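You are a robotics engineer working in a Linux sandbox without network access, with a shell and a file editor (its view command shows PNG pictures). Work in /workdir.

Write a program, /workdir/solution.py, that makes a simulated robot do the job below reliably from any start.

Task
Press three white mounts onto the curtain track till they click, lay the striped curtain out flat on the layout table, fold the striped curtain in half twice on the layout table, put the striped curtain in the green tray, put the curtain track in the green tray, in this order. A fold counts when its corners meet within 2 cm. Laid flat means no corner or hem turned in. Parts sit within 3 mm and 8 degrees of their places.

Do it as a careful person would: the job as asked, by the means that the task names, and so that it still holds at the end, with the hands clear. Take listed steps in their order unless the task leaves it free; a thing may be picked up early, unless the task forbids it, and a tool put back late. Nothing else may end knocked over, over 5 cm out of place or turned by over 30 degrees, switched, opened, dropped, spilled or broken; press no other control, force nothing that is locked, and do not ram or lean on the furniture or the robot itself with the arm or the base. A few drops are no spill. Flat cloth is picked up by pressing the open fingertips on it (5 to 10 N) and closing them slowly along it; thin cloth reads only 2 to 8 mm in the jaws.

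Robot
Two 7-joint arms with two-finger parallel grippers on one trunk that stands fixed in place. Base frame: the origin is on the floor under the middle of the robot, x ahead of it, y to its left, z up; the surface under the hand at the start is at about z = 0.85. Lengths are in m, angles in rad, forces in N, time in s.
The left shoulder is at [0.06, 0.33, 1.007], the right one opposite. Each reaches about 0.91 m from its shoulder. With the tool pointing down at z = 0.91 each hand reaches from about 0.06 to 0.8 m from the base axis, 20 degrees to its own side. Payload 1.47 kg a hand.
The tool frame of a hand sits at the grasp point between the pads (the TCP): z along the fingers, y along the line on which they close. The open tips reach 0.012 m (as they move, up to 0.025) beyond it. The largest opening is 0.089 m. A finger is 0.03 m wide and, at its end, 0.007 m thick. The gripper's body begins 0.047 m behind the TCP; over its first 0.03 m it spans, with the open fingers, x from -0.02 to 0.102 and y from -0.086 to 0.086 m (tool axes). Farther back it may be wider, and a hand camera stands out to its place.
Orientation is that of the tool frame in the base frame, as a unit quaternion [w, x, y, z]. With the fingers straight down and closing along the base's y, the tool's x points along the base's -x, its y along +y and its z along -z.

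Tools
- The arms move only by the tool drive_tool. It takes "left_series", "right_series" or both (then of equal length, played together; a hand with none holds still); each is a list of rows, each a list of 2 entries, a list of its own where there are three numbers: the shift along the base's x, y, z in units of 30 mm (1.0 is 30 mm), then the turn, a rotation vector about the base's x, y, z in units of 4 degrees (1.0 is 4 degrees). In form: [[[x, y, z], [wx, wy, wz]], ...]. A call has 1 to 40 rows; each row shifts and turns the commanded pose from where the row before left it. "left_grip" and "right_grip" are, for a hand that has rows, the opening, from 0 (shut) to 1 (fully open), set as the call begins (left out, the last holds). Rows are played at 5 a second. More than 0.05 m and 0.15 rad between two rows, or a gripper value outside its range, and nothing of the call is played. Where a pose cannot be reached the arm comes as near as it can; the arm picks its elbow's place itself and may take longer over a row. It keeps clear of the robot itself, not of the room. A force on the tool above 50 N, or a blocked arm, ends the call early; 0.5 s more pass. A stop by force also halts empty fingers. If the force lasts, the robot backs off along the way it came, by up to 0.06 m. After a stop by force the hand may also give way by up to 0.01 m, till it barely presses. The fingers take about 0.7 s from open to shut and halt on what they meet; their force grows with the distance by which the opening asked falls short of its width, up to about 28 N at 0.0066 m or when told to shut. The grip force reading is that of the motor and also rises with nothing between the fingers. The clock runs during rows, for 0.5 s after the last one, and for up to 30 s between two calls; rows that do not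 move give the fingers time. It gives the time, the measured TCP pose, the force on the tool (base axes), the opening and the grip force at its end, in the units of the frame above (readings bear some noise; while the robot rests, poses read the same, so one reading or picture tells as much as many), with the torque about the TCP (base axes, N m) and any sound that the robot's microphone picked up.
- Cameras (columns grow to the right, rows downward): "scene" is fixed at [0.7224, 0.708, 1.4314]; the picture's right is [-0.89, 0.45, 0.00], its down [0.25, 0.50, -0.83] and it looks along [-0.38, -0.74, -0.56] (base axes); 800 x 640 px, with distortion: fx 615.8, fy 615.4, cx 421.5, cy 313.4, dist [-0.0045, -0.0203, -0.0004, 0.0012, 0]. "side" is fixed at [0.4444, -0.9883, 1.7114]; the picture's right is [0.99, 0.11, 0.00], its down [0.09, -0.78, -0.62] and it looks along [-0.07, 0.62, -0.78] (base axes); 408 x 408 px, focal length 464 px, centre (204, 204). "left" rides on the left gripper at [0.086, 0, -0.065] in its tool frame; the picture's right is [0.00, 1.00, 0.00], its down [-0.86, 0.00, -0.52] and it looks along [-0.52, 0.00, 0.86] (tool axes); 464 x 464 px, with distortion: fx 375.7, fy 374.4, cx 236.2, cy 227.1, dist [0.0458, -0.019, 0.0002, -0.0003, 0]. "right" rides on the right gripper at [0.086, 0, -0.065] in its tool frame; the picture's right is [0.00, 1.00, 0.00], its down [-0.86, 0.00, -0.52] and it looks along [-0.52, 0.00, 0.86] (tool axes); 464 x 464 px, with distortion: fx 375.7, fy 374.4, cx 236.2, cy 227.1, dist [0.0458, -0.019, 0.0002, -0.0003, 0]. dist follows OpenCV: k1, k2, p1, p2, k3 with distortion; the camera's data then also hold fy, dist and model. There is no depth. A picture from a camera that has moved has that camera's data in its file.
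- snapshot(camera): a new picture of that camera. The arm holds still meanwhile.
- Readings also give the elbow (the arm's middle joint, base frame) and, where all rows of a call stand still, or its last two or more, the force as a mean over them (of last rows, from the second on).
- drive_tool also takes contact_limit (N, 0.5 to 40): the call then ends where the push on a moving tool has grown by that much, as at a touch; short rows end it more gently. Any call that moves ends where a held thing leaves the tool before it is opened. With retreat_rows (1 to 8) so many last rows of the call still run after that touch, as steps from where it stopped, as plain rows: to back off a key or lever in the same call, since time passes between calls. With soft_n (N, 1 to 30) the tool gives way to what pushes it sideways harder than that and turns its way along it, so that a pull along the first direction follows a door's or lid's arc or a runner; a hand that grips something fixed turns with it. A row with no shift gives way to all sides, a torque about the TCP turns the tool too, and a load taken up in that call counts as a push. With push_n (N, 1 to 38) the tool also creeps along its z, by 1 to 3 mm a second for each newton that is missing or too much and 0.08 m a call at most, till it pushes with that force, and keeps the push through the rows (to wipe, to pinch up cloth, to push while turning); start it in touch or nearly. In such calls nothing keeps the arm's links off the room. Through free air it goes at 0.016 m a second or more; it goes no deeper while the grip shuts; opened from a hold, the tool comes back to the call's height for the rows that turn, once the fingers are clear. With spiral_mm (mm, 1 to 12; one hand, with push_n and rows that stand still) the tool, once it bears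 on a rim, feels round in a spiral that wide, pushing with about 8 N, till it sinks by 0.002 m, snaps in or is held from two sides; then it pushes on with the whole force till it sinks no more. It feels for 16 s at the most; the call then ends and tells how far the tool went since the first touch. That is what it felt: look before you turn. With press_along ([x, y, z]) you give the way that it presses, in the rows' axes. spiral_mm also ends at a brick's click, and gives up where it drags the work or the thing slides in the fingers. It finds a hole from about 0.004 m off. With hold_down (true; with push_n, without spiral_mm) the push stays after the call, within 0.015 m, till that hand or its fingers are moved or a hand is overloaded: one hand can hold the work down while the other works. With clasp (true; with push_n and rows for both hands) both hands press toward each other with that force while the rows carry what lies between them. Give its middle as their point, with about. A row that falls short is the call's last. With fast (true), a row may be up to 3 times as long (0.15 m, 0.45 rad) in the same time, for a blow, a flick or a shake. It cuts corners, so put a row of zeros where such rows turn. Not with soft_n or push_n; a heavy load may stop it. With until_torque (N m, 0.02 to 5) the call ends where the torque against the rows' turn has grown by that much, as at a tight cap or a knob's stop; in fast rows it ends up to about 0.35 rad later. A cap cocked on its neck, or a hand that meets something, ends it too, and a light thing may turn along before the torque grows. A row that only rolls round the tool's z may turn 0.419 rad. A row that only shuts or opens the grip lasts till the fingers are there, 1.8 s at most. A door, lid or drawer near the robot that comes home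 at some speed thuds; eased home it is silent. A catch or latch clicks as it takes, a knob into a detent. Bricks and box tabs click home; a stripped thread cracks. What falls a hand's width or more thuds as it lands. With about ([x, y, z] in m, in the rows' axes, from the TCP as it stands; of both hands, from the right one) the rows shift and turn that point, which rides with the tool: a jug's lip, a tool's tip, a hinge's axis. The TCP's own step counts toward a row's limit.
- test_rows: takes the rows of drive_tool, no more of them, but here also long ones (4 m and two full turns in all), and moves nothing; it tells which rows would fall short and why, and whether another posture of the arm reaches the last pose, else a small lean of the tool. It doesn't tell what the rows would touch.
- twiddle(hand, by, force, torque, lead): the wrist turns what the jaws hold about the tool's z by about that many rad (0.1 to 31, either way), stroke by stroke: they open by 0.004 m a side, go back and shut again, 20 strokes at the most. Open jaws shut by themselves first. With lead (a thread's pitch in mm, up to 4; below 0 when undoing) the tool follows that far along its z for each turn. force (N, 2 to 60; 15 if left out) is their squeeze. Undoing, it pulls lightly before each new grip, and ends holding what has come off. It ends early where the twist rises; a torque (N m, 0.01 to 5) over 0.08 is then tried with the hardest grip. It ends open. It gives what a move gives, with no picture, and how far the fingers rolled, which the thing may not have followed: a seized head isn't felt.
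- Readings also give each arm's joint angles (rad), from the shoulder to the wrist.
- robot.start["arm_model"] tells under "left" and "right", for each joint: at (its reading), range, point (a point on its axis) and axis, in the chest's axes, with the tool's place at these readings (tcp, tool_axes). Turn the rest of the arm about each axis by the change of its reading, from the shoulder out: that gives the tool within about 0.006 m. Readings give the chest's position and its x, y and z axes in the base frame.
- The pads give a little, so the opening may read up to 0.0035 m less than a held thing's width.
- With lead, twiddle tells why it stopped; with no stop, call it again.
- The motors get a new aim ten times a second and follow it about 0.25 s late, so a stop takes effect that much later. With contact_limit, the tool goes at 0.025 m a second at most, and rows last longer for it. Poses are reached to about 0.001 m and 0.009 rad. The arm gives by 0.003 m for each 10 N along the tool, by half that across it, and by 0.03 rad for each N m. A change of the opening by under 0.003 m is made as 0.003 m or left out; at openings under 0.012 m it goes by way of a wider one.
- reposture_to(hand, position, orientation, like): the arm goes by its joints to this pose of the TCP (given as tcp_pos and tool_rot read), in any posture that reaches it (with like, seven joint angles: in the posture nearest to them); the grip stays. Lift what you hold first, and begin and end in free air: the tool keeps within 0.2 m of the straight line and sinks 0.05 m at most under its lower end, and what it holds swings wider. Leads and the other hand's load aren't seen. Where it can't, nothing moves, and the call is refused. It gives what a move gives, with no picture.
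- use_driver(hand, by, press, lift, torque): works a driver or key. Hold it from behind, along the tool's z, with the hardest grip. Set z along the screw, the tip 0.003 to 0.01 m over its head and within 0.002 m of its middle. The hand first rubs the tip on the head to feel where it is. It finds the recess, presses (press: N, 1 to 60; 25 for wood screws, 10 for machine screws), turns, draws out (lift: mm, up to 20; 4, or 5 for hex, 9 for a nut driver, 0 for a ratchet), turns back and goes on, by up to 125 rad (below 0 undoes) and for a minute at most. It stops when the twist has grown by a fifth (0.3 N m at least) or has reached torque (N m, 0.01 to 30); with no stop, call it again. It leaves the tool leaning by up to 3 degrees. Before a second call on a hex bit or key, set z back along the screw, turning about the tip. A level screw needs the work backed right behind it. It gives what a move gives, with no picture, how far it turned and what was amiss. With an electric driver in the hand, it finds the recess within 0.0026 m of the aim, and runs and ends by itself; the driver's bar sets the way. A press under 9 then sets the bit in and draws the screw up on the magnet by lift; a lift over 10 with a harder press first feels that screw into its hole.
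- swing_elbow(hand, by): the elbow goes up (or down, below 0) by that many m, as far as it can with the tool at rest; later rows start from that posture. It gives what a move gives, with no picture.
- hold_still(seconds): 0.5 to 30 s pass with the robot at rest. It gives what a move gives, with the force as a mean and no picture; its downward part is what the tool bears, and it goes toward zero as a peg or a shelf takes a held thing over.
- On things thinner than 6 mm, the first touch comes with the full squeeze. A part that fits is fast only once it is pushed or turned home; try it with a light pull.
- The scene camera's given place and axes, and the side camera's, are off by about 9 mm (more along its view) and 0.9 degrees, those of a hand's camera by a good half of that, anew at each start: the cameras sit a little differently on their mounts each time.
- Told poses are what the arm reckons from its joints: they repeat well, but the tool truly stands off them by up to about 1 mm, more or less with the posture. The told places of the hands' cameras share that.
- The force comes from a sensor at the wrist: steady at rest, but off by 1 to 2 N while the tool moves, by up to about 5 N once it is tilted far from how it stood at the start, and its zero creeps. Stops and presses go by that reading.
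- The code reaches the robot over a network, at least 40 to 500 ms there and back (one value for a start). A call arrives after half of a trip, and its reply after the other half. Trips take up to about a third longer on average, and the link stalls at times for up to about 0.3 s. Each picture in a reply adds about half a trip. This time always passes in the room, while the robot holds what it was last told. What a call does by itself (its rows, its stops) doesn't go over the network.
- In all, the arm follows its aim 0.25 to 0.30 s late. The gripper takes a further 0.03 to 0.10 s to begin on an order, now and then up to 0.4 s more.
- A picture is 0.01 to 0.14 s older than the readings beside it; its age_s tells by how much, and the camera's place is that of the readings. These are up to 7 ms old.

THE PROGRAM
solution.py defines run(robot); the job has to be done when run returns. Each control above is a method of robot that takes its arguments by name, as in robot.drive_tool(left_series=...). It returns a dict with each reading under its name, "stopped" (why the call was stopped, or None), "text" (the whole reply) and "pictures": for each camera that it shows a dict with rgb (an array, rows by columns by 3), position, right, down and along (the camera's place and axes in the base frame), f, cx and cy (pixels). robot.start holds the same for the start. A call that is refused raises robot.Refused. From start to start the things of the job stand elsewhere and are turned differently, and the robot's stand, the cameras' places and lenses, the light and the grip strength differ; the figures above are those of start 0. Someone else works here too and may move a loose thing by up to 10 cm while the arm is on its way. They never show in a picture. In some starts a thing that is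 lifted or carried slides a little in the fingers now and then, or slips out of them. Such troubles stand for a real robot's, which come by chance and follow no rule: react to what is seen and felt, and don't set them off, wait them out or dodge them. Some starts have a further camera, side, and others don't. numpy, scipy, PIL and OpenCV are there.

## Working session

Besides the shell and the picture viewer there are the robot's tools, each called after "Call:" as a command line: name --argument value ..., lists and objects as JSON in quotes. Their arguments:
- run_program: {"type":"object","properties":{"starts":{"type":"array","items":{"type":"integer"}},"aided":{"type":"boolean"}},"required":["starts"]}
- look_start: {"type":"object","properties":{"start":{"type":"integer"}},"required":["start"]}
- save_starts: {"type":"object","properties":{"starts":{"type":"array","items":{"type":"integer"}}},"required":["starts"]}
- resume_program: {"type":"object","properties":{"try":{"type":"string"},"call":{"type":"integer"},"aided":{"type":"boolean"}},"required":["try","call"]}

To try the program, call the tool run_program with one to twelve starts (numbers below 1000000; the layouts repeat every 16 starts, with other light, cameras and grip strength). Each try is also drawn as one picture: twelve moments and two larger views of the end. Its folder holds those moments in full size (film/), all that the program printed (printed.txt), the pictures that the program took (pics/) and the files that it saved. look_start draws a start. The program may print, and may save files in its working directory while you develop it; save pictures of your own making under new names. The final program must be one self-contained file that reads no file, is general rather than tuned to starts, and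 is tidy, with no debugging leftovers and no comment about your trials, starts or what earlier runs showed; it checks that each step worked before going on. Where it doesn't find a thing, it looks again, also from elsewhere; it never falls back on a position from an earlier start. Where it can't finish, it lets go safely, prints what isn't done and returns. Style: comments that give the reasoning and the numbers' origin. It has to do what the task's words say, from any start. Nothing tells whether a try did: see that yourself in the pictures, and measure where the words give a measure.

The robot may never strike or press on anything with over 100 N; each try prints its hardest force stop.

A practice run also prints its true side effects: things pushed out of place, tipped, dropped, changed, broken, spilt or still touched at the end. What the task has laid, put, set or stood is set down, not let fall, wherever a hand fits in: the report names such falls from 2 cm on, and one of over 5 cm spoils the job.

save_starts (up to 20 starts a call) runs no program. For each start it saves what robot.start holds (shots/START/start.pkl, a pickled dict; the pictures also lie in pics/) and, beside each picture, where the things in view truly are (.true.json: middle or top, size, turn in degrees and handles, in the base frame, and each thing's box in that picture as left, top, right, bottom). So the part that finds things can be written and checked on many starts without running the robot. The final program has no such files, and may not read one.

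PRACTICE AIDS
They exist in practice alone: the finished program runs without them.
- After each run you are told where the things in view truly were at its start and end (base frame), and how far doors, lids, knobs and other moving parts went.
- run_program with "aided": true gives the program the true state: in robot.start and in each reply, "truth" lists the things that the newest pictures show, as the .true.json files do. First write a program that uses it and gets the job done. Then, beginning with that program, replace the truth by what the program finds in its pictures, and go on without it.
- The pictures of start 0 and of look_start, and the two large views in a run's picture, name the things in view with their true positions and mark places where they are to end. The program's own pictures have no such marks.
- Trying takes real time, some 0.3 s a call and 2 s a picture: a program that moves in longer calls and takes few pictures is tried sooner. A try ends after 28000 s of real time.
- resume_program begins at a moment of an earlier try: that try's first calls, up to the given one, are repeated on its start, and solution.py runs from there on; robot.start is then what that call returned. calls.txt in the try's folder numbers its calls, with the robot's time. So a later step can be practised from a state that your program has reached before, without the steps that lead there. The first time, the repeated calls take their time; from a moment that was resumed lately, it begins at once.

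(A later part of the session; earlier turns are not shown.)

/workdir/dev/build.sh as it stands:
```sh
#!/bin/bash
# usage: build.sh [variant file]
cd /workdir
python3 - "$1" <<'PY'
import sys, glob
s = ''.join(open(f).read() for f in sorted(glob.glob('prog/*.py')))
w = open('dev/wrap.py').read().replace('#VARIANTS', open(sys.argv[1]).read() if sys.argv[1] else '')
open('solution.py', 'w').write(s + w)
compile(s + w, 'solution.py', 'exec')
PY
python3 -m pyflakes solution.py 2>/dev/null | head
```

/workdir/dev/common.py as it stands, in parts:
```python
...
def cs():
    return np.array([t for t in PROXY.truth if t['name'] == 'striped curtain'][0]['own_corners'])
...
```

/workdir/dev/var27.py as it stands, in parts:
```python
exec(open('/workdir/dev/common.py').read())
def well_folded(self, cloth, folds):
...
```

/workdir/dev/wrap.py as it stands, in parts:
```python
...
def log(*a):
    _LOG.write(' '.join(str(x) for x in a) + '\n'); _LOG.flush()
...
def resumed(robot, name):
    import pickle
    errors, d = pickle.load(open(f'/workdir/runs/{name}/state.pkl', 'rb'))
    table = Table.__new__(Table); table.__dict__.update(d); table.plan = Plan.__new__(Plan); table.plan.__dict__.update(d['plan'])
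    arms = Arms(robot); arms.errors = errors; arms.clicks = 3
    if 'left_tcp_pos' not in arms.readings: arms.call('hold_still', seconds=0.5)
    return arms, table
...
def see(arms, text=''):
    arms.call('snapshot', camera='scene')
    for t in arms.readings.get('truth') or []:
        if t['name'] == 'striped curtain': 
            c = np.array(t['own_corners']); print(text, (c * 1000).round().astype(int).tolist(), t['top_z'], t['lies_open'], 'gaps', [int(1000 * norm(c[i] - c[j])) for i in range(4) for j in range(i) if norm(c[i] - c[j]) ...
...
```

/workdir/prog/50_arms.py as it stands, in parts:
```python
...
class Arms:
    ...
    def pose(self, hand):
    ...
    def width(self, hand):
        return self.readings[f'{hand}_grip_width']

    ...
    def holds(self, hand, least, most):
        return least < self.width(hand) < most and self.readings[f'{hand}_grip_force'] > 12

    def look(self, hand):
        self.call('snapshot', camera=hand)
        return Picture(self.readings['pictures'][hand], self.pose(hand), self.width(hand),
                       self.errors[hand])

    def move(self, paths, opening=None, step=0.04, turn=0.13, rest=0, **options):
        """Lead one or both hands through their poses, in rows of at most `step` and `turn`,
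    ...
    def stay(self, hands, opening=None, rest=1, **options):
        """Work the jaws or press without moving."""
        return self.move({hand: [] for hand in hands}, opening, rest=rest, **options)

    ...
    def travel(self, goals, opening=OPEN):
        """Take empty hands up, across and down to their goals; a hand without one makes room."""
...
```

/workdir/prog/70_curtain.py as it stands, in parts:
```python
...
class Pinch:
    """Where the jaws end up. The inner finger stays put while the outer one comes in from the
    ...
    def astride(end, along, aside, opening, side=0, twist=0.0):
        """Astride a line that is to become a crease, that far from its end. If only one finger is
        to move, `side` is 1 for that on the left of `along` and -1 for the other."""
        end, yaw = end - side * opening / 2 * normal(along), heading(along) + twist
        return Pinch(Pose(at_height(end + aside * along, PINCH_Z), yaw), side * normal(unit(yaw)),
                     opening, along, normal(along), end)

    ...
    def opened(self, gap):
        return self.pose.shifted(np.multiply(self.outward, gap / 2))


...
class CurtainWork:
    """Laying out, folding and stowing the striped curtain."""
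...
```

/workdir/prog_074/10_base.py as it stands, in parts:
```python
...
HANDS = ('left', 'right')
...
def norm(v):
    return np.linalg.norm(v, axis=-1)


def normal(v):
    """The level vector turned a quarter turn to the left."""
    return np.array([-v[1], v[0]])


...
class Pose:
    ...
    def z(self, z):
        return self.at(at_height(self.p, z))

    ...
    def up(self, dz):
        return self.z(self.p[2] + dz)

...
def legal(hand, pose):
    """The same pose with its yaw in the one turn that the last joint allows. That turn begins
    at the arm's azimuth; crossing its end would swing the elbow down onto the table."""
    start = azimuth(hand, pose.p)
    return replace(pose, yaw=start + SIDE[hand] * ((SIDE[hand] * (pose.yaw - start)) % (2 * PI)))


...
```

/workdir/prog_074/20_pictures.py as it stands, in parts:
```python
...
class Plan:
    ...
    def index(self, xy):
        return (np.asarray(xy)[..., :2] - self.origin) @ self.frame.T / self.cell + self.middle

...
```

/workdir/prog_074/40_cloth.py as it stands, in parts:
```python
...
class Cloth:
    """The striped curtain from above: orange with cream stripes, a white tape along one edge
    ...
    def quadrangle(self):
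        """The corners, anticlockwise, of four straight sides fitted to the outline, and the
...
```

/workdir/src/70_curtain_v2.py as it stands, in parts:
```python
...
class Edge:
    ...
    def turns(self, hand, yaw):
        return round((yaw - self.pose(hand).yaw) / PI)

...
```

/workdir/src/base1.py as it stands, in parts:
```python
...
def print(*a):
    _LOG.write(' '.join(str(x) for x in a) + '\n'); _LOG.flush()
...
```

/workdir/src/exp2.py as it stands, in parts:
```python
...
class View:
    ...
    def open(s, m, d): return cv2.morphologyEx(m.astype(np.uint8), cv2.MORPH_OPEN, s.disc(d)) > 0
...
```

```bash
cd /workdir/dev; cat > fa.py <<'EOF'
# every F2 pinch: finger places against the true edges, and what came of it
import sys, re, ast, glob, numpy as np
np.set_printoptions(legacy='1.25')
I = lambda v: ' '.join('%3d' % round(x) for x in v)
rows = []
for run in sys.argv[1:]:
  for f in sorted(glob.glob(f'/workdir/runs/{run}_start*/log.txt')):
    on = False; rec = []; cur = {}; box = None
    for l in open(f):
        if l.startswith('< cloth'): box = np.array(ast.literal_eval(l[l.index('[['):l.index(']]') + 2])) * 1000
        if l.startswith('> fold '): on = True; rec.append(dict(first=None, hang=None, tab=None, open=None, shut=None, box=box))
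        elif l.startswith('> look'): on = False
        if l.startswith('   T curtain'): c = np.array(ast.literal_eval(l[l.index('[['):l.index(']]') + 2])) * 1000
        if not on: continue
        r = rec[-1]
        if l.startswith('['):
            cur = {h: (np.array(ast.literal_eval(p)) * 1000, round(float(w) * 1000, 1)) for h, p, w in re.findall(r'\| ([lr]) (\[[^\]]*\]) F\[[^\]]*\] w([\d.]+)', l)}; line = l
            if 'push_n' in l and r['open'] is None and len(cur) == 2: r['open'] = dict(cur); r['first'] = c
            if r['open'] and r['shut'] is None and 'push_n' not in l and len(cur) == 2: r['shut'] = dict(cur)
        if l.startswith('   T curtain'):
            if c[:, 2].max() < 850 and c[:, 2].min() < 835: r['hang'] = c, dict(cur)
            r['last'] = c
    n = 0
    for r in rec:
        c0 = r['first']
        if c0 is None or r['shut'] is None or np.linalg.norm(c0[0] - c0[1]) > 60 or np.linalg.norm(c0[0] - c0[3]) < 200: continue
        n += 1
        o = [1, 0, 3, 2] if c0[0, 1] > 0 else [3, 2, 1, 0]
        (p, w), (pf, wf) = r['open']['r'], r['open']['l']
        s, m = p[1] + w / 2, p[1] - w / 2
        box = r['box']; far = box[np.argsort(box[:, 0])[2:]]; fl, fr = far[:, 1].max(), far[:, 1].min(); nr = box[np.argsort(box[:, 0])[:2]]
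        line = f"{f.split('/')[-2].replace('_start', '.'):7s} n{n} S {I(c0[o[:2], 1] - s)} M {I(m - c0[o[2:], 1])} o{w:3.0f} in{p[0] - c0[o, 0].mean():3.0f} far {I([fl - pf[1] - wf / 2, pf[1] - wf / 2 - fr])} w {r['shut']['r'][1]:4.1f} {r['shut']['l'][1]:4.1f}"
        if r['hang'] and 'r' in r['hang'][1]:
            ch, hh = r['hang']; e = r['last']
            line += ' hang ' + I(hh['r'][0][2] - 25 - ch[o, 2]) + ' lat ' + I(ch[o, 1] - ch[o, 1].mean()) + ' max %d' % max(np.linalg.norm(a - b) for a in e for b in e)
        rows.append((c0[o[0], 1] - s, line))
for _, l in sorted(rows): print(l)
EOF
python3 fa.py 072 073 074 075 076
```

```text
075.58  n2 S 122 133 M 138 139 o 58 in  9 far 136 135 w  3.3  4.4 hang 126 145 155 150 lat -12  -2   7   6 max 28
074.61  n1 S 125 138 M 137 143 o 58 in  9 far 138 138 w  3.1  3.1 hang 136 151 154 153 lat  -3   7  -1  -4 max 19
075.38  n2 S 125 140 M 138 139 o 58 in  9 far 137 135 w  2.7  4.0 hang 136 153 154 151 lat  -7  -2   2   6 max 15
075.61  n1 S 126 134 M 141 143 o 58 in  9 far 139 137 w  2.8  2.8 hang 135 151 155 153 lat  -8   2   7  -1 max 22
074.62  n1 S 126 139 M 138 143 o 58 in 10 far 137 136 w  3.6  2.7
074.66  n2 S 126 137 M 137 140 o 58 in  8 far 136 136 w  3.1  4.4
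075.60  n1 S 126 136 M 140 143 o 58 in  9 far 139 136 w  3.1  3.9
074.59  n1 S 126 138 M 138 145 o 58 in  8 far 138 136 w  3.1  3.9 hang 135 152 155 153 lat  -8   0   4   2 max 19
075.65  n1 S 126 138 M 141 142 o 58 in 10 far 138 136 w  3.1  3.5
074.64  n1 S 126 138 M 138 144 o 58 in  8 far 138 136 w  3.2  3.6 hang 136 151 154 152 lat  -6   0   2   4 max 19
074.56  n1 S 127 139 M 140 144 o 58 in 10 far 137 136 w  3.1  2.7 hang 135 154 156 152 lat  -7   0   4   2 max 19
075.66  n2 S 127 135 M 136 138 o 58 in  8 far 135 135 w  2.9  4.4 hang 137 151 155 151 lat -11  -1   2   9 max 19
075.64  n1 S 127 137 M 139 144 o 58 in  9 far 137 135 w  3.2  3.6
074.65  n1 S 127 140 M 137 142 o 58 in  9 far 138 136 w  3.5  2.7
072.50  n1 S 128 139 M 136 140 o 58 in  9 far 137 135 w  3.2  3.2 hang 137 151 157 153 lat  -8  -3   5   5 max 20
073.50  n1 S 128 139 M 136 140 o 58 in  9 far 137 135 w  9.3  9.0
075.56  n1 S 128 135 M 140 142 o 58 in  9 far 137 137 w  2.7  3.5 hang 134 151 154 150 lat  -8   2   3   3 max 18
074.60  n1 S 129 142 M 135 144 o 58 in  9 far 137 135 w  2.8  2.5 hang 136 153 155 152 lat  -7   1   5   2 max 20
074.58  n1 S 129 137 M 139 141 o 58 in  8 far 138 135 w  2.9  3.5 hang 135 152 156 150 lat  -7   2   4   1 max 21
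075.62  n1 S 129 135 M 139 144 o 58 in  9 far 137 136 w  3.6  3.6
074.66  n1 S 130 138 M 137 141 o 58 in  7 far 138 136 w  3.1  8.8
075.58  n1 S 130 136 M 140 144 o 58 in  9 far 139 135 w  2.9  8.4
075.63  n1 S 131 140 M 139 142 o 58 in  9 far 137 137 w  2.9  2.9 hang 137 155 155 152 lat -11  -1   8   4 max 21
074.63  n1 S 131 137 M 139 139 o 58 in  6 far 136 138 w  3.2  3.2 hang 134 152 150 139 lat   2   3   1  -5 max 24
075.59  n1 S 133 135 M 137 140 o 58 in  8 far 139 136 w  3.1  3.9
075.66  n1 S 133 139 M 136 140 o 58 in  7 far 137 136 w  2.9  9.6
075.38  n1 S 133 142 M 137 142 o 58 in  9 far 138 135 w  3.5  8.8
075.36  n1 S 135 142 M 135 139 o 58 in 10 far 138 136 w  2.9  3.6 hang 136 153 154 137 lat  -8   1   8  -2 max 23
076.49  n1 S 140 141 M 143 142 o 50 in 12 far 144 144 w  4.0  3.6 hang 145 153 155 150 lat  -6  -2   2   4 max 12
076.40  n2 S 140 152 M 126 127 o 50 in 10 far 139 142 w  3.2  4.5 hang 150 168 138 134 lat   6  14  -8 -12 max 51
076.65  n1 S 140 145 M 139 140 o 50 in 10 far 141 135 w  2.7  2.7 hang 148 164 138 140 lat   0  14  -5  -9 max 38
076.56  n1 S 140 147 M 140 142 o 46 in 10 far 139 136 w  3.1  2.7 hang 146 154 153 150 lat   0  -3   4   0 max 14
076.62  n2 S 140 146 M 128 131 o 46 in 13 far 137 138 w  2.7  4.0 hang 149 153 134 136 lat   3   4  -1  -7 max 30
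076.40  n1 S 140 147 M 138 141 o 50 in 10 far 143 143 w  2.5  2.5
076.61  n1 S 140 142 M 141 143 o 50 in 11 far 139 139 w  4.0  4.7 hang 151 153 155 153 lat   3  -1   0  -3 max 8
076.62  n1 S 140 146 M 141 146 o 46 in 12 far 139 137 w  2.3  4.0
076.66  n1 S 141 137 M 144 142 o 46 in  6 far 144 144 w  4.4  3.1 hang 149 146 155 150 lat  -8  12  -5   1 max 25
076.45  n1 S 141 145 M 145 144 o 46 in 11 far 143 144 w  4.0  4.4 hang 150 157 160 152 lat  -1   3   1  -2 max 10
076.63  n3 S 141 148 M 134 132 o 46 in  9 far 135 126 w  3.2  3.2 hang 147 154 152 139 lat  -5  -7  14  -1 max 21
076.63  n2 S 142 150 M 123 126 o 46 in 12 far 138 133 w  2.9  6.1
076.46  n4 S 142 147 M 132 131 o 46 in 10 far 138 136 w  3.2  8.0
076.46  n5 S 143 148 M 131 130 o 46 in 10 far 138 137 w  3.2  7.6
076.63  n1 S 143 151 M 137 142 o 46 in 11 far 139 136 w  2.5  4.4
076.46  n1 S 143 146 M 141 141 o 46 in 11 far 145 144 w  2.0  2.8
076.36  n1 S 143 147 M 141 141 o 46 in 10 far 143 142 w  2.5  3.6
076.46  n3 S 143 148 M 132 130 o 47 in  9 far 138 137 w  7.6  7.6
076.36  n2 S 143 149 M 124 124 o 46 in  9 far 135 131 w  3.2  7.6
076.46  n2 S 143 148 M 134 133 o 46 in  9 far 140 136 w  2.8  7.6
076.36  n3 S 144 154 M 130 130 o 46 in  3 far 129 122 w  3.2  8.4
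```

```bash
cd /workdir/dev; cat f8.py; cat w5.py; for s in 40 45 49 56 61 62 63 65 66 36 46; do cat ../runs/076_start$s/printed.txt | cut -c1-150; echo; done
```

```text
# F1 regression data: shear of the laid cloth, crease line relative to the true corners, result
import sys, re, ast, glob, math, numpy as np
np.set_printoptions(legacy='1.25', precision=3, suppress=True)
I = lambda v: str(np.round(v).astype(int).tolist()).replace(' ', '')
rows = []
for run in sys.argv[1:]:
  for f in sorted(glob.glob(f'/workdir/runs/{run}_start*/log.txt')):
    on = False; rec = []
    for l in open(f):
        if l.startswith('> fold 0'): on = True; rec.append(dict(first=None, hands=None, ws=None))
        elif l.startswith('> look'): on = False
        if not on: continue
        r = rec[-1]
        if l.startswith('['):
            cur = {h: (np.array(ast.literal_eval(p)) * 1000, float(w) * 1000) for h, p, w in re.findall(r'\| ([lr]) (\[[^\]]*\]) F\[[^\]]*\] w([\d.]+)', l)}
            if r['hands'] is None and len(cur) == 2 and cur['l'][0][2] < 885: r['hands'] = cur
            if len(cur) == 2 and cur['l'][0][2] > 950 and r['ws'] is None: r['ws'] = [cur[h][1] for h in 'lr']
        if l.startswith('   T curtain'):
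            c = np.array(ast.literal_eval(l[l.index('[['):l.index(']]') + 2]))[:, :2] * 1000
            if r['first'] is None: r['first'] = c
            r['last'] = c
    for r in rec:
        if r['ws'] is None: continue
        c, e = r['first'], r['last']
        o = np.argsort(c[:, 0]); near = sorted(o[:2], key=lambda i: -c[i, 1]); far = sorted(o[2:], key=lambda i: -c[i, 1])
        long = (c[far] - c[near]).mean(0); short = c[near[0]] - c[near[1]]
        if np.linalg.norm(long) < 380: continue
        g = math.atan2(-short[0], short[1]) - math.atan2(long[1], long[0])
        L, R = r['hands']['l'][0][:2], r['hands']['r'][0][:2]
        cr = math.atan2(-(L - R)[0], (L - R)[1]) - math.atan2(-short[0], short[1])
        off = ((L + R) / 2 - c.mean(0)) @ long / np.linalg.norm(long)
        dl, dr = e[far[0]] - e[near[0]], e[far[1]] - e[near[1]]
        print(f.split('/')[-2].replace('_start', '.'), 'near', near, 'len', I([np.linalg.norm(c[far[k]] - c[near[k]]) for k in (0, 1)]), 'wid', I([np.linalg.norm(c[s[0]] - c[s[1]]) for s in (near, far)]), 'gamma %.3f crease %.3f off %.1f' % (g, cr, off), 'w', I(r['ws']), 'far-near L', I(dl), 'R', I(dr))
        rows.append([g, cr, off, (dl + dr)[1] / 2, (dl - dr)[0], (dl + dr)[0] / 2, (dl - dr)[1]])
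rows = np.array(rows); print('mean', rows.mean(0), 'sd', rows.std(0))
for k, name in ((3, 'yshift'), (4, 'xdiff'), (5, 'xmean'), (6, 'ydiff')):
    A = np.c_[rows[:, :3], np.ones(len(rows))]; co = np.linalg.lstsq(A, rows[:, k], rcond=None)[0]; print(name, co, 'res %.1f' % (rows[:, k] - A @ co).std())
import sys, re, ast, glob, numpy as np
np.set_printoptions(legacy='1.25')
I = lambda v: str(np.round(v).astype(int).tolist()).replace(' ', '')
for run in sys.argv[2:]:
  for f in sorted(glob.glob(f'/workdir/runs/{run}*/log.txt')):
    print(f.split('/')[-2]); on = False; last = None; cur = {}
    for l in open(f):
        if l.startswith('> ' + sys.argv[1]): on = True
        if on and l.startswith('> look'): break
        if not on: continue
        if l.startswith('['): cur = {h: (np.array(ast.literal_eval(p)) * 1000, ast.literal_eval(F), float(w) * 1000) for h, p, F, w in re.findall(r'\| ([lr]) (\[[^\]]*\]) F(\[[^\]]*\]) w([\d.]+)', l)}
        if l.startswith('   T curtain'):
            c = np.array(ast.literal_eval(l[l.index('[['):l.index(']]') + 2])) * 1000
            if last is None or abs(c - last).max() > 1.5: print('   ', *[I(x) for x in c], '|', *[h + I(v[0]) + I(v[1]) + 'w%.1f' % v[2] for h, v in cur.items()]); last = c
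t93; 0.028 0.141 0.05 0.047 dluF1 [8, 4] ; uF2 51 [[-5,-13],[-34,-38],[-25,-30]]; t262; tray 52 [[-8,-30],[-26,-45],[-21,-32]]; t286

t88; 0.04 0.141 0.046 0.047 dluF1 [5, 1] ; F2 10 [[-2,-4],[-4,-7],[0,3]]; t242; tray 14 [[-2,-12],[-5,-7],[0,2]]; t268

t91; 0.04 0.141 0.05 0.047 dluF1 [2, 7] ; F2 12 [[-3,-6],[-8,-8],[0,1]]; t269; tray 11 [[4,-3],[-7,-5],[0,2]]; t300

t76; 0.028 0.141 0.046 0.058 dluF1 [13, 6] ; F2 14 [[5,-5],[-4,-8],[5,1]]; t228; tray 17 [[6,-9],[1,-8],[8,3]]; t254

t60; 0.028 0.141 0.05 0.058 dluF1 [5, 2] ; F2 8 [[2,0],[-5,-4],[1,1]]; t206; tray 10 [[0,-10],[-3,-5],[2,-1]]; t231

t99; 0.04 0.141 0.046 0.058 dluF1 [7, 6] ; uF2 30 [[0,-1],[-19,-24],[-15,-23]]; t293; late

t81; 0.028 0.144 0.046 0.058 dluF1 [9, 8] ; uuF2 21 [[2,-5],[2,-19],[17,-3]]; t281; late

t77; 0.04 0.141 0.05 0.058 dluF1 [5, 9] ; F2 38 [[-11,-11],[-28,-27],[-22,-24]]; t235; tray 48 [[-1,-27],[-36,-32],[-29,-21]]; t262

t82; 0.028 0.141 0.046 0.047 dluF1 [23, 2] ; F2 25 [[-21,3],[-25,-1],[-19,8]]; t235; tray 23 [[-21,7],[-23,3],[-18,9]]; t260

t80; 0.04 0.144 0.046 0.047 dluF1 [5, 3] ; uuulate

t67; 0.028 0.144 0.046 0.047 dluF1 [4, 4] ; uuuuuF2 [8, 5] ; llate
```

```bash
cd /workdir/dev; for s in 40 45 56 62; do python3 w5.py smooth 076_start$s; done; python3 f8.py 074 075
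```

```text
076_start40
    [676,102,858] [269,108,857] [251,-217,853] [662,-230,853] | l[288,80,966][0,0,0]w0.0 r[274,-189,966][0,0,0]w0.0
    [679,101,858] [273,132,856] [252,-205,855] [657,-228,853] | l[293,106,876][0,-4,5]w0.0 r[277,-177,876][0,1,5]w0.0
    [680,100,858] [273,132,857] [243,-198,853] [655,-228,853] | l[292,108,961][0,0,0]w0.0 r[276,-179,961][0,0,0]w0.0
076_start45
    [659,103,855] [261,112,851] [245,-215,852] [658,-227,853] | l[284,84,965][0,0,0]w0.0 r[267,-186,966][0,0,-1]w0.0
    [668,105,853] [266,147,851] [245,-191,851] [646,-223,853] | l[288,121,876][0,-5,6]w0.0 r[270,-163,876][0,1,7]w0.0
    [668,105,853] [266,142,851] [237,-187,851] [646,-223,853] | l[286,124,962][0,0,0]w0.0 r[268,-165,961][0,0,0]w0.0
076_start56
    [673,94,851] [268,95,860] [256,-229,854] [667,-232,853] | l[287,70,964][0,0,0]w0.0 r[279,-198,965][0,0,0]w0.0
    [673,94,851] [268,95,860] [257,-228,856] [667,-232,853] | l[287,69,875][0,0,2]w0.0 r[280,-197,876][-2,-1,4]w0.0
    [677,93,851] [269,118,859] [256,-216,859] [660,-229,854] | l[288,96,875][0,-3,5]w0.0 r[280,-186,875][0,1,6]w0.0
    [677,93,851] [271,116,860] [250,-211,858] [660,-229,854] | l[286,98,962][0,0,0]w0.0 r[279,-187,962][-1,0,0]w0.0
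076_start62
    [704,104,851] [302,94,854] [301,-232,853] [709,-226,855] | l[327,65,965][0,0,0]w0.0 r[324,-201,965][0,0,0]w0.0
    [704,104,851] [302,93,854] [302,-231,855] [709,-226,855] | l[328,66,876][0,1,4]w0.0 r[324,-201,876][0,0,2]w0.0
    [711,104,851] [306,129,854] [301,-208,858] [697,-223,855] | l[329,104,876][0,-4,6]w0.0 r[325,-179,875][1,1,6]w0.0
    [712,104,851] [306,127,854] [289,-204,856] [697,-222,855] | l[328,107,961][0,0,0]w0.0 r[323,-180,962][0,0,0]w0.0
074.56 near [1, 2] len [406,415] wid [329,332] gamma -0.030 crease 0.011 off -3.7 w [2,2] far-near L [1,13] R [-1,4]
074.57 near [3, 0] len [409,411] wid [328,324] gamma 0.006 crease -0.002 off -1.5 w [2,2] far-near L [5,7] R [-1,2]
074.58 near [1, 2] len [401,412] wid [328,328] gamma -0.023 crease 0.008 off -1.8 w [2,2] far-near L [2,8] R [1,2]
074.59 near [1, 2] len [401,413] wid [329,330] gamma -0.038 crease 0.011 off -2.1 w [2,2] far-near L [3,12] R [1,7]
074.60 near [1, 2] len [401,410] wid [328,330] gamma -0.037 crease 0.009 off 2.8 w [2,2] far-near L [1,13] R [-1,9]
074.61 near [1, 2] len [392,413] wid [327,319] gamma -0.014 crease 0.015 off 4.8 w [2,2] far-near L [8,13] R [2,6]
074.62 near [1, 2] len [396,414] wid [325,332] gamma -0.041 crease 0.004 off -0.1 w [2,2] far-near L [3,13] R [-1,5]
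074.63 near [1, 2] len [395,415] wid [327,330] gamma -0.062 crease 0.022 off -3.3 w [2,2] far-near L [-9,6] R [1,0]
074.64 near [1, 2] len [399,410] wid [329,329] gamma -0.035 crease 0.003 off -2.6 w [2,2] far-near L [2,12] R [-1,6]
074.65 near [1, 2] len [405,411] wid [326,333] gamma -0.028 crease 0.005 off 1.4 w [2,2] far-near L [0,13] R [0,5]
074.66 near [1, 2] len [402,410] wid [328,328] gamma -0.020 crease 0.001 off 0.5 w [2,2] far-near L [2,8] R [-4,4]
075.36 near [1, 2] len [392,412] wid [333,327] gamma -0.024 crease 0.006 off 3.0 w [2,2] far-near L [-1,7] R [1,4]
075.38 near [1, 2] len [402,408] wid [334,332] gamma -0.024 crease 0.006 off 0.1 w [2,2] far-near L [1,9] R [0,5]
075.56 near [1, 2] len [404,411] wid [327,329] gamma -0.012 crease 0.007 off 0.7 w [2,2] far-near L [1,7] R [-2,2]
075.58 near [1, 2] len [400,413] wid [332,329] gamma -0.023 crease 0.004 off 1.8 w [2,2] far-near L [3,6] R [1,4]
075.59 near [1, 2] len [402,408] wid [331,321] gamma 0.004 crease -0.004 off 0.8 w [2,2] far-near L [0,2] R [2,3]
075.60 near [1, 2] len [390,410] wid [331,329] gamma -0.027 crease 0.008 off 5.4 w [2,2] far-near L [6,10] R [2,3]
075.61 near [1, 2] len [396,415] wid [329,331] gamma -0.040 crease 0.019 off 4.1 w [2,2] far-near L [2,8] R [5,2]
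075.62 near [1, 2] len [406,413] wid [333,326] gamma -0.020 crease 0.001 off 0.9 w [2,2] far-near L [3,6] R [0,5]
075.63 near [1, 2] len [402,415] wid [332,332] gamma -0.030 crease 0.018 off -0.7 w [2,2] far-near L [0,9] R [1,3]
075.64 near [1, 2] len [399,414] wid [333,331] gamma -0.039 crease 0.017 off 0.6 w [2,2] far-near L [4,10] R [0,5]
075.65 near [1, 2] len [406,414] wid [328,333] gamma -0.023 crease 0.013 off 0.6 w [2,2] far-near L [-1,12] R [0,1]
075.66 near [1, 2] len [399,409] wid [332,329] gamma -0.016 crease -0.003 off 2.0 w [2,2] far-near L [3,6] R [-3,4]
mean [-0.026  0.008  0.596  6.543  1.565  0.913  5.174] sd [0.014 0.007 2.385 2.186 3.609 1.804 2.632]
yshift [-72.246 -51.766   0.139   5.004] res 2.0
xdiff [  46.436 -196.187    0.257    4.163] res 3.0
xmean [48.51  68.326  0.363  1.409] res 1.4
ydiff [  3.386 201.787  -0.163   3.762] res 2.2
```

```bash
cd /workdir; for s in 56 61 62 65; do python3 - <<EOF
import re
t=0
for l in open('runs/076_start$s/log.txt'):
    m=re.match(r'\[(\d+) .* real (\d+)\]',l)
    if m: t+=int(m[2]); n=m[1]
    if l.startswith(('> fold','GAPS','> smooth','> tow')): print($s,n,t,l.strip()[:60])
EOF
done; grep -v "^   J" runs/076_start56/log.txt | grep -A75 "^GAPS F1" | grep -v "^   T [tm]" | cut -c1-220
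```

```text
56 88 443 > smooth
56 96 487 > fold 0 0
56 112 596 GAPS F1 [13, 6] [[6,-7],[0,-335],[1,-333]]
56 112 596 > fold 0.12 1.5707963267948966
56 130 770 GAPS F2 [12, 9, 14, 5, 12, 12] [[5,-5],[-4,-8],[5,1]]
56 132 776 > tow
56 146 1035 GAPS tray [14, 8, 13, 8, 17, 13] [[6,-9],[1,-8],[8,3]]
61 83 324 > smooth
61 91 362 > fold 0 0
61 107 472 GAPS F1 [5, 2] [[-5,-2],[-4,-335],[-2,-333]]
61 107 472 > fold 0.12 1.5707963267948966
61 125 653 GAPS F2 [2, 6, 8, 1, 2, 7] [[2,0],[-5,-4],[1,1]]
61 127 658 > tow
61 141 795 GAPS tray [10, 5, 6, 2, 9, 6] [[0,-10],[-3,-5],[2,-1]]
62 105 511 > smooth
62 113 548 > fold 0 0
62 129 659 GAPS F1 [7, 6] [[-4,-5],[-3,-337],[-3,-332]]
62 129 659 > fold 0.12 1.5707963267948966
62 146 769 > fold 0.12 1.5707963267948966
62 164 1095 GAPS F2 [3, 30, 29, 27, 26, 4] [[0,-1],[-19,-24],[-15,-23]]
62 166 1104 > tow
65 87 422 > smooth
65 95 458 > fold 0 0
65 111 567 GAPS F1 [5, 9] [[-3,-5],[-1,-335],[0,-334]]
65 111 567 > fold 0.12 1.5707963267948966
65 129 742 GAPS F2 [15, 38, 23, 32, 17, 6] [[-11,-11],[-28,-27],[-22,-2
65 131 746 > tow
65 145 939 GAPS tray [27, 48, 35, 35, 28, 13] [[-1,-27],[-36,-32],[-29,
GAPS F1 [13, 6] [[6,-7],[0,-335],[1,-333]]
> fold 0.12 1.5707963267948966
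> pinch
[113 drive l9 r9 {'fast': True, 'left_grip': 0.65, 'right_grip': 0.52} t=198 real 4]  
   T curtain [[0.273, 0.166, 0.851], [0.279, 0.159, 0.861], [0.273, -0.169, 0.857], [0.274, -0.167, 0.851]] top 0.861 open 0.5
[114 drive l2 r2 {} t=199 real 2]   | l [0.4614, 0.001, 0.9447] F[-0.2, 0.0, 0.1] w0.0581 gf0.2 | r [0.2855, -0.0043, 0.9455] F[-0.5, -0.1, 0.0] w0.0464 gf0.1
   T curtain [[0.273, 0.166, 0.851], [0.279, 0.159, 0.861], [0.273, -0.169, 0.857], [0.274, -0.167, 0.851]] top 0.861 open 0.5
[115 drive l3 r3 {} t=200 real 3]   | l [0.4622, 0.0001, 0.8793] F[-0.2, 0.1, 0.2] w0.0581 gf0.1 | r [0.2849, -0.0046, 0.8793] F[-0.4, 0.1, 0.1] w0.0464 gf0.0
   T curtain [[0.273, 0.166, 0.851], [0.279, 0.159, 0.861], [0.273, -0.169, 0.857], [0.274, -0.167, 0.851]] top 0.861 open 0.5
[116 drive l2 r2 {'push_n': 7} t=202 real 4]   | l [0.462, -0.0002, 0.8738] F[-0.1, 0.1, 0.2] w0.0581 gf0.1 | r [0.2851, -0.0041, 0.8753] F[-0.9, -0.9, 4.0] w0.0464 gf0.1
   T curtain [[0.273, 0.166, 0.851], [0.279, 0.159, 0.861], [0.273, -0.169, 0.857], [0.274, -0.167, 0.851]] top 0.861 open 0.5
[117 drive l1 r1 {'push_n': 7, 'left_grip': 0.49, 'right_grip': 0.39} t=203 real 5]   | l [0.462, 0.006, 0.8748] F[0.1, -1.1, 5.2] w0.0421 gf0.7 | r [0.287, 0.0011, 0.8763] F[-0.5, -2.3, 8.6] w0.0351 gf1.5
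   T curtain [[0.273, 0.163, 0.851], [0.279, 0.156, 0.861], [0.274, -0.158, 0.857], [0.275, -0.157, 0.851]] top 0.866 open 0.48
[118 drive l1 r1 {'push_n': 7, 'left_grip': 0.33, 'right_grip': 0.26} t=204 real 9]   | l [0.462, 0.0148, 0.8759] F[-0.7, -0.5, 9.6] w0.0273 gf1.1 | r [0.2876, 0.0075, 0.877] F[-0.3, -0.5, 8.0] w0.0199 gf1.7
   T curtain [[0.272, 0.164, 0.851], [0.279, 0.157, 0.861], [0.277, -0.145, 0.857], [0.278, -0.144, 0.851]] top 0.868 open 0.46
[119 drive l1 r1 {'push_n': 7, 'left_grip': 0.16, 'right_grip': 0.13} t=206 real 11]   | l [0.4616, 0.0233, 0.8762] F[-0.3, 0.2, 7.6] w0.014 gf0.0 | r [0.2884, 0.0117, 0.877] F[-0.5, -1.7, 7.6] w0.0109 gf1.4
   T curtain [[0.269, 0.162, 0.851], [0.276, 0.155, 0.861], [0.285, -0.135, 0.857], [0.286, -0.134, 0.851]] top 0.874 open 0.44
[120 drive l1 r1 {'push_n': 7, 'left_grip': 0.0, 'right_grip': 0.0} t=207 real 12]   | l [0.4612, 0.0285, 0.8757] F[-0.5, -1.1, 6.1] w0.0027 gf23.4 | r [0.2895, 0.0177, 0.8766] F[-0.5, -1.5, 6.2] w0.0031 gf10.5
   T curtain [[0.27, 0.162, 0.851], [0.277, 0.155, 0.861], [0.284, -0.126, 0.857], [0.285, -0.125, 0.851]] top 0.877 open 0.43
[121 drive l3 r3 {} t=208 real 12]   | l [0.4603, 0.0301, 0.8787] F[-0.3, 0.3, 0.0] w0.0027 gf22.8 | r [0.2876, 0.0174, 0.8813] F[-0.2, 0.0, 0.0] w0.0031 gf10.0
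   T curtain [[0.27, 0.163, 0.851], [0.276, 0.156, 0.861], [0.287, -0.126, 0.857], [0.288, -0.126, 0.851]] top 0.88 open 0.42
< pinch True
[122 drive l22 r22 {} t=214 real 38]   | l [0.1584, 0.2071, 1.0521] F[-0.1, 0.0, -0.1] w0.0027 gf22.5 | r [0.1595, 0.035, 1.0524] F[-0.3, -0.1, -0.2] w0.0027 gf9.5
   T curtain [[0.153, 0.03, 0.873], [0.144, 0.033, 0.881], [0.161, 0.034, 0.877], [0.155, 0.037, 0.874]] top 1.051 open 0.06
[123 drive l4 r4 {} t=215 real 10]   | l [0.1581, 0.2057, 0.9834] F[-0.2, 0.2, 0.2] w0.0027 gf23.0 | r [0.1582, 0.0335, 0.9827] F[-0.3, -0.1, -0.1] w0.0027 gf9.8
   T curtain [[0.15, 0.03, 0.804], [0.138, 0.033, 0.812], [0.158, 0.033, 0.808], [0.151, 0.037, 0.805]] top 0.982 open 0.06
[124 drive l24 r24 {} t=221 real 40]   | l [0.4744, -0.1167, 0.8895] F[-0.3, 0.2, 0.8] w0.0027 gf22.7 | r [0.3021, -0.1174, 0.8891] F[-0.4, -0.1, -0.1] w0.0027 gf9.7
   T curtain [[0.299, 0.03, 0.852], [0.304, 0.026, 0.862], [0.295, 0.022, 0.851], [0.304, 0.03, 0.851]] top 0.89 open 0.23
[125 drive l1 r1 {'left_grip': 0.28, 'right_grip': 0.28} t=222 real 7]   | l [0.4737, -0.1169, 0.8886] F[-0.1, 0.1, 0.0] w0.025 gf0.1 | r [0.302, -0.1175, 0.8892] F[-0.3, -0.2, 0.2] w0.025 gf0.0
   T curtain [[0.299, 0.03, 0.852], [0.304, 0.027, 0.862], [0.295, 0.022, 0.851], [0.304, 0.031, 0.851]] top 0.887 open 0.24
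[126 drive l2 r2 {} t=223 real 6]  
   T curtain [[0.299, 0.03, 0.852], [0.304, 0.025, 0.862], [0.295, 0.022, 0.851], [0.304, 0.031, 0.851]] top 0.867 open 0.25
> look
[127 drive l9 r9 {'fast': True, 'left_grip': 1.0, 'right_grip': 1.0} t=226 real 4]  
   T curtain [[0.299, 0.03, 0.852], [0.304, 0.025, 0.862], [0.295, 0.022, 0.851], [0.304, 0.031, 0.851]] top 0.867 open 0.25
[128 snaps  {'camera': 'left'} t=226 real 2]  
   T curtain [[0.299, 0.03, 0.852], [0.304, 0.025, 0.862], [0.295, 0.022, 0.851], [0.304, 0.031, 0.851]] top 0.867 open 0.25
< cloth flaw 0.201 rag 0.005 box [[0.282, -0.133], [0.488, -0.153], [0.507, 0.013], [0.302, 0.032]] corners [([0.289, -0.131], 0, 0), ([0.487, -0.152], 0, 0), ([0.501, 0.013], 0, 0), ([0.3, 0.029], 0, 1)]
> checked 2
[129 drive l6 r6 {'fast': True, 'left_grip': 1.0, 'right_grip': 1.0} t=228 real 4]  
   T curtain [[0.299, 0.03, 0.852], [0.304, 0.025, 0.862], [0.295, 0.022, 0.851], [0.304, 0.031, 0.851]] top 0.867 open 0.25
[130 snaps  {'camera': 'left'} t=228 real 1]  
   T curtain [[0.299, 0.03, 0.852], [0.304, 0.025, 0.862], [0.295, 0.022, 0.851], [0.304, 0.031, 0.851]] top 0.867 open 0.25
GAPS F2 [12, 9, 14, 5, 12, 12] [[5,-5],[-4,-8],[5,1]]
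[131 drive l9 r9 {'fast': True, 'left_grip': 1.0, 'right_grip': 1.0} t=231 real 4]  
   T curtain [[0.299, 0.03, 0.852], [0.304, 0.025, 0.862], [0.295, 0.022, 0.851], [0.304, 0.031, 0.851]] top 0.867 open 0.25
[132 snaps  {'camera': 'right'} t=231 real 2]  
   T curtain [[0.299, 0.03, 0.852], [0.304, 0.025, 0.862], [0.295, 0.022, 0.851], [0.304, 0.031, 0.851]] top 0.867 open 0.25
> find_tray
< find_tray Tray(centre=array([ 0.436, -0.38 ]), angle=8.203652054270147e-08)
> tow
> pinch
[133 drive l9 r9 {'fast': True, 'left_grip': 1.0, 'right_grip': 0.45} t=234 real 4]  
   T curtain [[0.299, 0.03, 0.852], [0.304, 0.025, 0.862], [0.295, 0.022, 0.851], [0.304, 0.031, 0.851]] top 0.867 open 0.25
[134 drive r2 {} t=235 real 2]   | r [0.386, -0.1398, 0.945] F[-0.3, -0.1, 0.0] w0.0398 gf0.0
```

```bash
cd /workdir; sed -n 108,114p runs/076_start65/calls.txt | cut -c1-150; cat > dev/x1.py <<'EOF'
exec(open('/workdir/dev/common.py').read())
def crest(arms, centre, opening, side, gather, rise, far=(0.047, 1, 0.047, 0.0), twist=-0.2, force=7, steps=3):
    """near pinch centred `centre` to the left of the middle of the outline"""
    c = cs()[:, :2]; L = np.argsort(-c[:, 1]); left, right = c[L[0]], c[L[3]]
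    along = normal(right - left) / norm(right - left); near = (left + right) / 2
    near = near + along * ((c @ along).mean() - near @ along)
    cloth = CURTAIN.seen; box = cloth.quadrangle()[0]; farp = box[np.argsort(box[:, 0])[2:]].mean(0)
    along = (farp - near) / norm(farp - near); length = norm(farp - near)
    aside = min((length - 0.172) / 2, 0.018)
    ps = [Pinch.astride(near + centre * normal(along), along, aside, opening, -side, twist), Pinch.astride(farp, -along, aside, far[0], far[1])]
    hold = min([h for h in holds(ps, length, 0.145) if h.turns['left'] == 0], key=lambda h: h.cost)
    P = hold.pinches
    for hand, pinch in P.items(): pinch.pose = legal(hand, pinch.pose)
    poses = {hand: p.opened(p.opening) for hand, p in P.items()}
    arms.travel({hand: pose.z(0.945) for hand, pose in poses.items()}, {h: p.opening for h, p in P.items()})
    arms.move(poses, step=0.03); arms.stay(P, rest=2, push_n=force)
    G, R = dict(right=gather, left=far[2]), dict(right=rise, left=far[3])
    for k in range(1, steps + 1):
        gaps = {h: p.opening - G[h] * k / steps for h, p in P.items()}
        arms.move({h: p.opened(gaps[h]).z(arms.pose(h).p[2]) for h, p in P.items()}, gaps, push_n=force)
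    if rise:
        arms.move({h: arms.pose(h).up(R[h] + 0.002) for h in P})
        arms.stay(P, 0, rest=1)
    arms.move({h: arms.pose(h).up(0.008) for h in P}, rest=1)
    return hold
def report(arms, c0):
    arms.move({h: arms.pose(h).z(1.055) for h in HANDS}, step=0.03, rest=2)
    o = [1, 0, 3, 2] if c0[0, 1] > 0 else [3, 2, 1, 0]; c = cs()[o]
    print('w', arms.width('right'), arms.width('left'), 'hang', ((arms.pose('right').p[2] - 0.025 - c[:, 2]) * 1000).round(), 'lat', ((c[:, 0] - c[:, 0].mean()) * 1000).round())
def start(robot, name):
    global CURTAIN, LIMIT
    LIMIT = 1e9
    arms, table = resumed(robot, name); CURTAIN = CurtainWork(arms, table); CURTAIN.handled = True
    see(arms); CURTAIN.seen = Cloth([arms.look('left')], cs()[:, :2].mean(0) + (0.1, 0), table)
    return arms
EOF
cat > dev/mk.sh <<'EOF'
#!/bin/bash
# usage: mk.sh state "args of crest"
cat > /workdir/dev/x_tmp.py <<EOT
exec(open('/workdir/dev/x1.py').read())
def run(robot):
    arms = start(robot, '$1'); c0 = cs(); print("$2"); crest(arms, $2); report(arms, c0)
EOT
/workdir/dev/build.sh /workdir/dev/x_tmp.py
EOF
chmod +x dev/mk.sh; dev/mk.sh 076_start65 "0, 0.058, 0, 0.033, 0.002"
```

```text
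108 194.3 s drive_tool
109 195.6 s drive_tool
110 199.0 s drive_tool
111 199.2 s snapshot
112 202.5 s drive_tool
113 203.7 s drive_tool
114 205.0 s drive_tool
```

Call:
resume_program --try "076_start65" --call 111 --aided true

```text
start 65: the program ran to its end; ended at 222 s after 13 calls; force stops 0; side effects: kit mount2 on the floor; kit mount0 is still touched; kit curtain is still touched; picture: runs/077_start65/film.png
truly, at the start (base frame, m): curtain track middle [0.598, 0.0, 0.86], turned -118.0 degrees; track mount middle [0.696, 0.197, 0.861], turned -83.0 degrees; track mount middle [0.638, 0.317, 0.861], turned 95.0 degrees; track mount middle [0.628, 0.263, 0.861], turned -121.0 degrees; striped curtain middle [0.42, 0.329, 0.865], its own corners [[0.405, 0.436, 0.851], [0.309, 0.327, 0.851], [0.538, 0.25, 0.851], [0.475, 0.412, 0.854]], 27% lying open; layout table top [0.49, -0.05, 0.85], turned -90.0 degrees; green tray top [0.435, -0.43, 0.854], turned -90.0 degrees
truly, at the end (base frame, m): curtain track middle [0.701, -0.41, 0.86], turned -90.0 degrees; track mount middle [0.145, 0.113, 0.751], turned -74.0 degrees; track mount middle [0.631, 0.307, 0.861], turned 153.0 degrees; track mount middle [0.525, 1.444, 0.011], turned 130.0 degrees; striped curtain middle [0.363, 0.01, 0.962], its own corners [[0.263, -0.001, 0.888], [0.259, 0.001, 0.896], [0.265, -0.011, 0.892], [0.267, -0.001, 0.891]], 7% lying open; layout table top [0.49, -0.05, 0.85], turned -90.0 degrees; green tray top [0.435, -0.43, 0.854], turned -90.0 degrees
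 [[275, 165, 852], [272, 160, 852], [274, -170, 860], [275, -169, 851]] 0.86 0.51 gaps [5, 9]
0, 0.058, 0, 0.033, 0.002
w 0.0035 0.0023 hang [134. 142. 139. 138.] lat [-5.  0.  3.  2.]
```

```bash
cd /workdir; cat > dev/lx.sh <<'EOF'
#!/bin/bash
grep -v "^   J" /workdir/runs/$1/log.txt | grep -v "^   T [tm]" | python3 -c "
import sys,re,ast,numpy as np
np.set_printoptions(legacy='1.25')
for l in sys.stdin:
    if l.startswith('['): cur=' '.join('%s%s F%s w%.1f'%(h,[round(x*1000) for x in ast.literal_eval(p)],round(ast.literal_eval(F)[2]),float(w)*1000) for h,p,F,w in re.findall(r'\| ([lr]) (\[[^\]]*\]) F(\[[^\]]*\]) w([\d.]+)',l))
    if l.startswith('   T curtain') and cur:
        c=(np.array(ast.literal_eval(l[l.index('[['):l.index(']]')+2]))*1000).round().astype(int)[[1,0,3,2]]
        print(cur,'| y',c[:,1].tolist(),'z',c[:,2].tolist(),l.split('top')[1].split()[0])
"
EOF
chmod +x dev/lx.sh; dev/lx.sh 077_start65; ls runs/077_start65/film
```

```text
l[462, 1, 945] F0 w47.2 r[291, -2, 945] F0 w58.1 | y [160, 165, -169, -170] z [852, 852, 851, 860] 0.86
l[462, 0, 879] F0 w47.2 r[290, -2, 879] F0 w58.1 | y [160, 165, -169, -170] z [852, 852, 851, 860] 0.86
l[463, 1, 875] F3 w47.2 r[290, -2, 873] F2 w58.1 | y [160, 165, -169, -170] z [852, 852, 851, 860] 0.86
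l[462, 8, 876] F6 w30.8 r[291, -2, 875] F9 w47.2 | y [156, 160, -163, -164] z [852, 852, 851, 859] 0.866
l[463, 16, 876] F8 w15.2 r[291, -2, 876] F8 w35.1 | y [149, 154, -156, -157] z [852, 852, 851, 860] 0.869
l[461, 25, 876] F6 w2.3 r[291, -2, 877] F10 w23.8 | y [140, 146, -150, -151] z [852, 852, 851, 859] 0.869
l[460, 26, 876] F3 w2.3 r[289, -3, 877] F3 w23.0 | y [140, 146, -150, -151] z [852, 852, 851, 859] 0.871
l[460, 26, 876] F4 w2.3 r[289, -3, 877] F2 w4.3 | y [125, 131, -141, -141] z [852, 852, 851, 858] 0.873
l[461, 27, 882] F0 w2.3 r[288, -2, 884] F0 w3.5 | y [124, 131, -140, -140] z [852, 852, 851, 858] 0.879
l[460, 27, 1056] F0 w2.3 | y [3, 0, 0, -10] z [896, 888, 891, 892] 1.05
00_0s.png
01_22s.png
02_35s.png
03_52s.png
04_71s.png
05_85s.png
06_106s.png
07_119s.png
08_145s.png
09_174s.png
10_194s.png
11_222s.png
```

```bash
cd /workdir; dev/mk.sh 076_start65 "0.005, 0.058, 0, 0.033, 0.002"
```

```text
(no output)
```

Call:
resume_program --try "076_start65" --call 111 --aided true

```text
start 65: the program ran to its end; ended at 222 s after 13 calls; force stops 0; side effects: kit mount2 on the floor; kit mount0 is still touched; kit curtain is still touched; picture: runs/078_start65/film.png
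truly, at the start (base frame, m): curtain track middle [0.598, 0.0, 0.86], turned -118.0 degrees; track mount middle [0.696, 0.197, 0.861], turned -83.0 degrees; track mount middle [0.638, 0.317, 0.861], turned 95.0 degrees; track mount middle [0.628, 0.263, 0.861], turned -121.0 degrees; striped curtain middle [0.42, 0.329, 0.865], its own corners [[0.405, 0.436, 0.851], [0.309, 0.327, 0.851], [0.538, 0.25, 0.851], [0.475, 0.412, 0.854]], 27% lying open; layout table top [0.49, -0.05, 0.85], turned -90.0 degrees; green tray top [0.435, -0.43, 0.854], turned -90.0 degrees
truly, at the end (base frame, m): curtain track middle [0.701, -0.41, 0.86], turned -90.0 degrees; track mount middle [0.145, 0.113, 0.751], turned -74.0 degrees; track mount middle [0.631, 0.307, 0.861], turned 153.0 degrees; striped curtain middle [0.368, 0.013, 0.957], its own corners [[0.276, 0.003, 0.877], [0.262, 0.012, 0.901], [0.273, -0.009, 0.878], [0.275, 0.001, 0.876]], 6% lying open; layout table top [0.49, -0.05, 0.85], turned -90.0 degrees; green tray top [0.435, -0.43, 0.854], turned -90.0 degrees
 [[275, 165, 852], [272, 160, 852], [274, -170, 860], [275, -169, 851]] 0.86 0.51 gaps [5, 9]
0.005, 0.058, 0, 0.033, 0.002
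w 0.0039 0.0023 hang [129. 153. 154. 152.] lat [-9.  5.  3.  2.]
```

```bash
cd /workdir; dev/lx.sh 078_start65; dev/mk.sh 076_start65 "0.0, 0.058, 0, 0.033, 0.008"
```

```text
l[463, 1, 945] F0 w47.2 r[290, 3, 945] F0 w58.1 | y [160, 165, -169, -170] z [852, 852, 851, 860] 0.86
l[462, 0, 880] F0 w47.2 r[291, 3, 879] F0 w58.1 | y [160, 165, -169, -170] z [852, 852, 851, 860] 0.86
l[462, 1, 875] F2 w47.2 r[291, 3, 874] F2 w58.1 | y [160, 165, -169, -170] z [852, 852, 851, 860] 0.86
l[463, 7, 876] F6 w30.8 r[292, 4, 875] F8 w46.8 | y [156, 161, -161, -162] z [852, 852, 851, 860] 0.865
l[462, 16, 876] F8 w15.2 r[290, 3, 876] F8 w34.7 | y [148, 153, -156, -157] z [852, 852, 851, 860] 0.868
l[461, 26, 876] F6 w2.3 r[290, 3, 877] F8 w25.4 | y [142, 147, -150, -151] z [852, 852, 851, 859] 0.872
l[461, 27, 876] F4 w2.3 r[289, 1, 877] F1 w25.0 | y [142, 147, -151, -152] z [852, 852, 851, 860] 0.872
l[460, 27, 876] F4 w2.3 r[289, 1, 877] F2 w4.3 | y [126, 141, -148, -149] z [851, 852, 851, 859] 0.874
l[461, 28, 882] F0 w2.3 r[288, 1, 885] F0 w3.9 | y [124, 141, -149, -149] z [851, 852, 851, 858] 0.878
l[461, 28, 1055] F0 w2.3 | y [11, 5, 3, -7] z [901, 877, 876, 878] 1.045
```

Call:
resume_program --try "076_start65" --call 111 --aided true

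```text
start 65: the program ran to its end; ended at 219 s after 13 calls; force stops 0; side effects: kit mount2 on the floor; kit mount0 is still touched; kit curtain is still touched; picture: runs/079_start65/film.png
truly, at the start (base frame, m): curtain track middle [0.598, 0.0, 0.86], turned -118.0 degrees; track mount middle [0.696, 0.197, 0.861], turned -83.0 degrees; track mount middle [0.638, 0.317, 0.861], turned 95.0 degrees; track mount middle [0.628, 0.263, 0.861], turned -121.0 degrees; striped curtain middle [0.42, 0.329, 0.865], its own corners [[0.405, 0.436, 0.851], [0.309, 0.327, 0.851], [0.538, 0.25, 0.851], [0.475, 0.412, 0.854]], 27% lying open; layout table top [0.49, -0.05, 0.85], turned -90.0 degrees; green tray top [0.435, -0.43, 0.854], turned -90.0 degrees
truly, at the end (base frame, m): curtain track middle [0.701, -0.41, 0.86], turned -90.0 degrees; track mount middle [0.145, 0.113, 0.751], turned -74.0 degrees; track mount middle [0.631, 0.307, 0.861], turned 153.0 degrees; striped curtain middle [0.369, 0.009, 0.956], its own corners [[0.275, 0.003, 0.876], [0.271, 0.006, 0.883], [0.27, -0.011, 0.881], [0.274, 0.002, 0.874]], 5% lying open; layout table top [0.49, -0.05, 0.85], turned -90.0 degrees; green tray top [0.435, -0.43, 0.854], turned -90.0 degrees
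 [[275, 165, 852], [272, 160, 852], [274, -170, 860], [275, -169, 851]] 0.86 0.51 gaps [5, 9]
0.0, 0.058, 0, 0.033, 0.008
w 0.0031 0.0047 hang [147. 154. 155. 148.] lat [-1.  2.  1. -3.]
```

```bash
cd /workdir; dev/lx.sh 079_start65
```

```text
l[462, 1, 945] F0 w47.2 r[290, -3, 945] F0 w58.1 | y [160, 165, -169, -170] z [852, 852, 851, 860] 0.86
l[463, 1, 879] F0 w47.2 r[290, -2, 878] F0 w58.1 | y [160, 165, -169, -170] z [852, 852, 851, 860] 0.86
l[463, 1, 875] F3 w47.2 r[290, -2, 874] F2 w58.1 | y [160, 165, -169, -170] z [852, 852, 851, 860] 0.86
l[463, 7, 876] F5 w29.6 r[292, -1, 875] F9 w47.2 | y [156, 161, -162, -163] z [852, 852, 851, 860] 0.866
l[462, 16, 876] F8 w13.7 r[291, -1, 876] F8 w35.1 | y [149, 154, -156, -157] z [852, 852, 851, 860] 0.868
l[461, 25, 876] F6 w4.7 r[291, -2, 877] F10 w23.8 | y [140, 145, -150, -151] z [852, 852, 851, 859] 0.87
l[461, 26, 876] F4 w4.7 r[289, -4, 882] F0 w25.7 | y [140, 145, -153, -154] z [852, 852, 851, 859] 0.873
l[461, 26, 876] F4 w4.7 r[289, -4, 882] F1 w3.1 | y [131, 136, -153, -153] z [852, 852, 851, 859] 0.873
l[461, 27, 881] F0 w4.7 r[288, -4, 889] F0 w3.1 | y [130, 136, -153, -153] z [852, 852, 851, 859] 0.88
r[288, -5, 1055] F0 w3.1 | y [8, 3, 2, -11] z [883, 876, 875, 882] 1.045
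```

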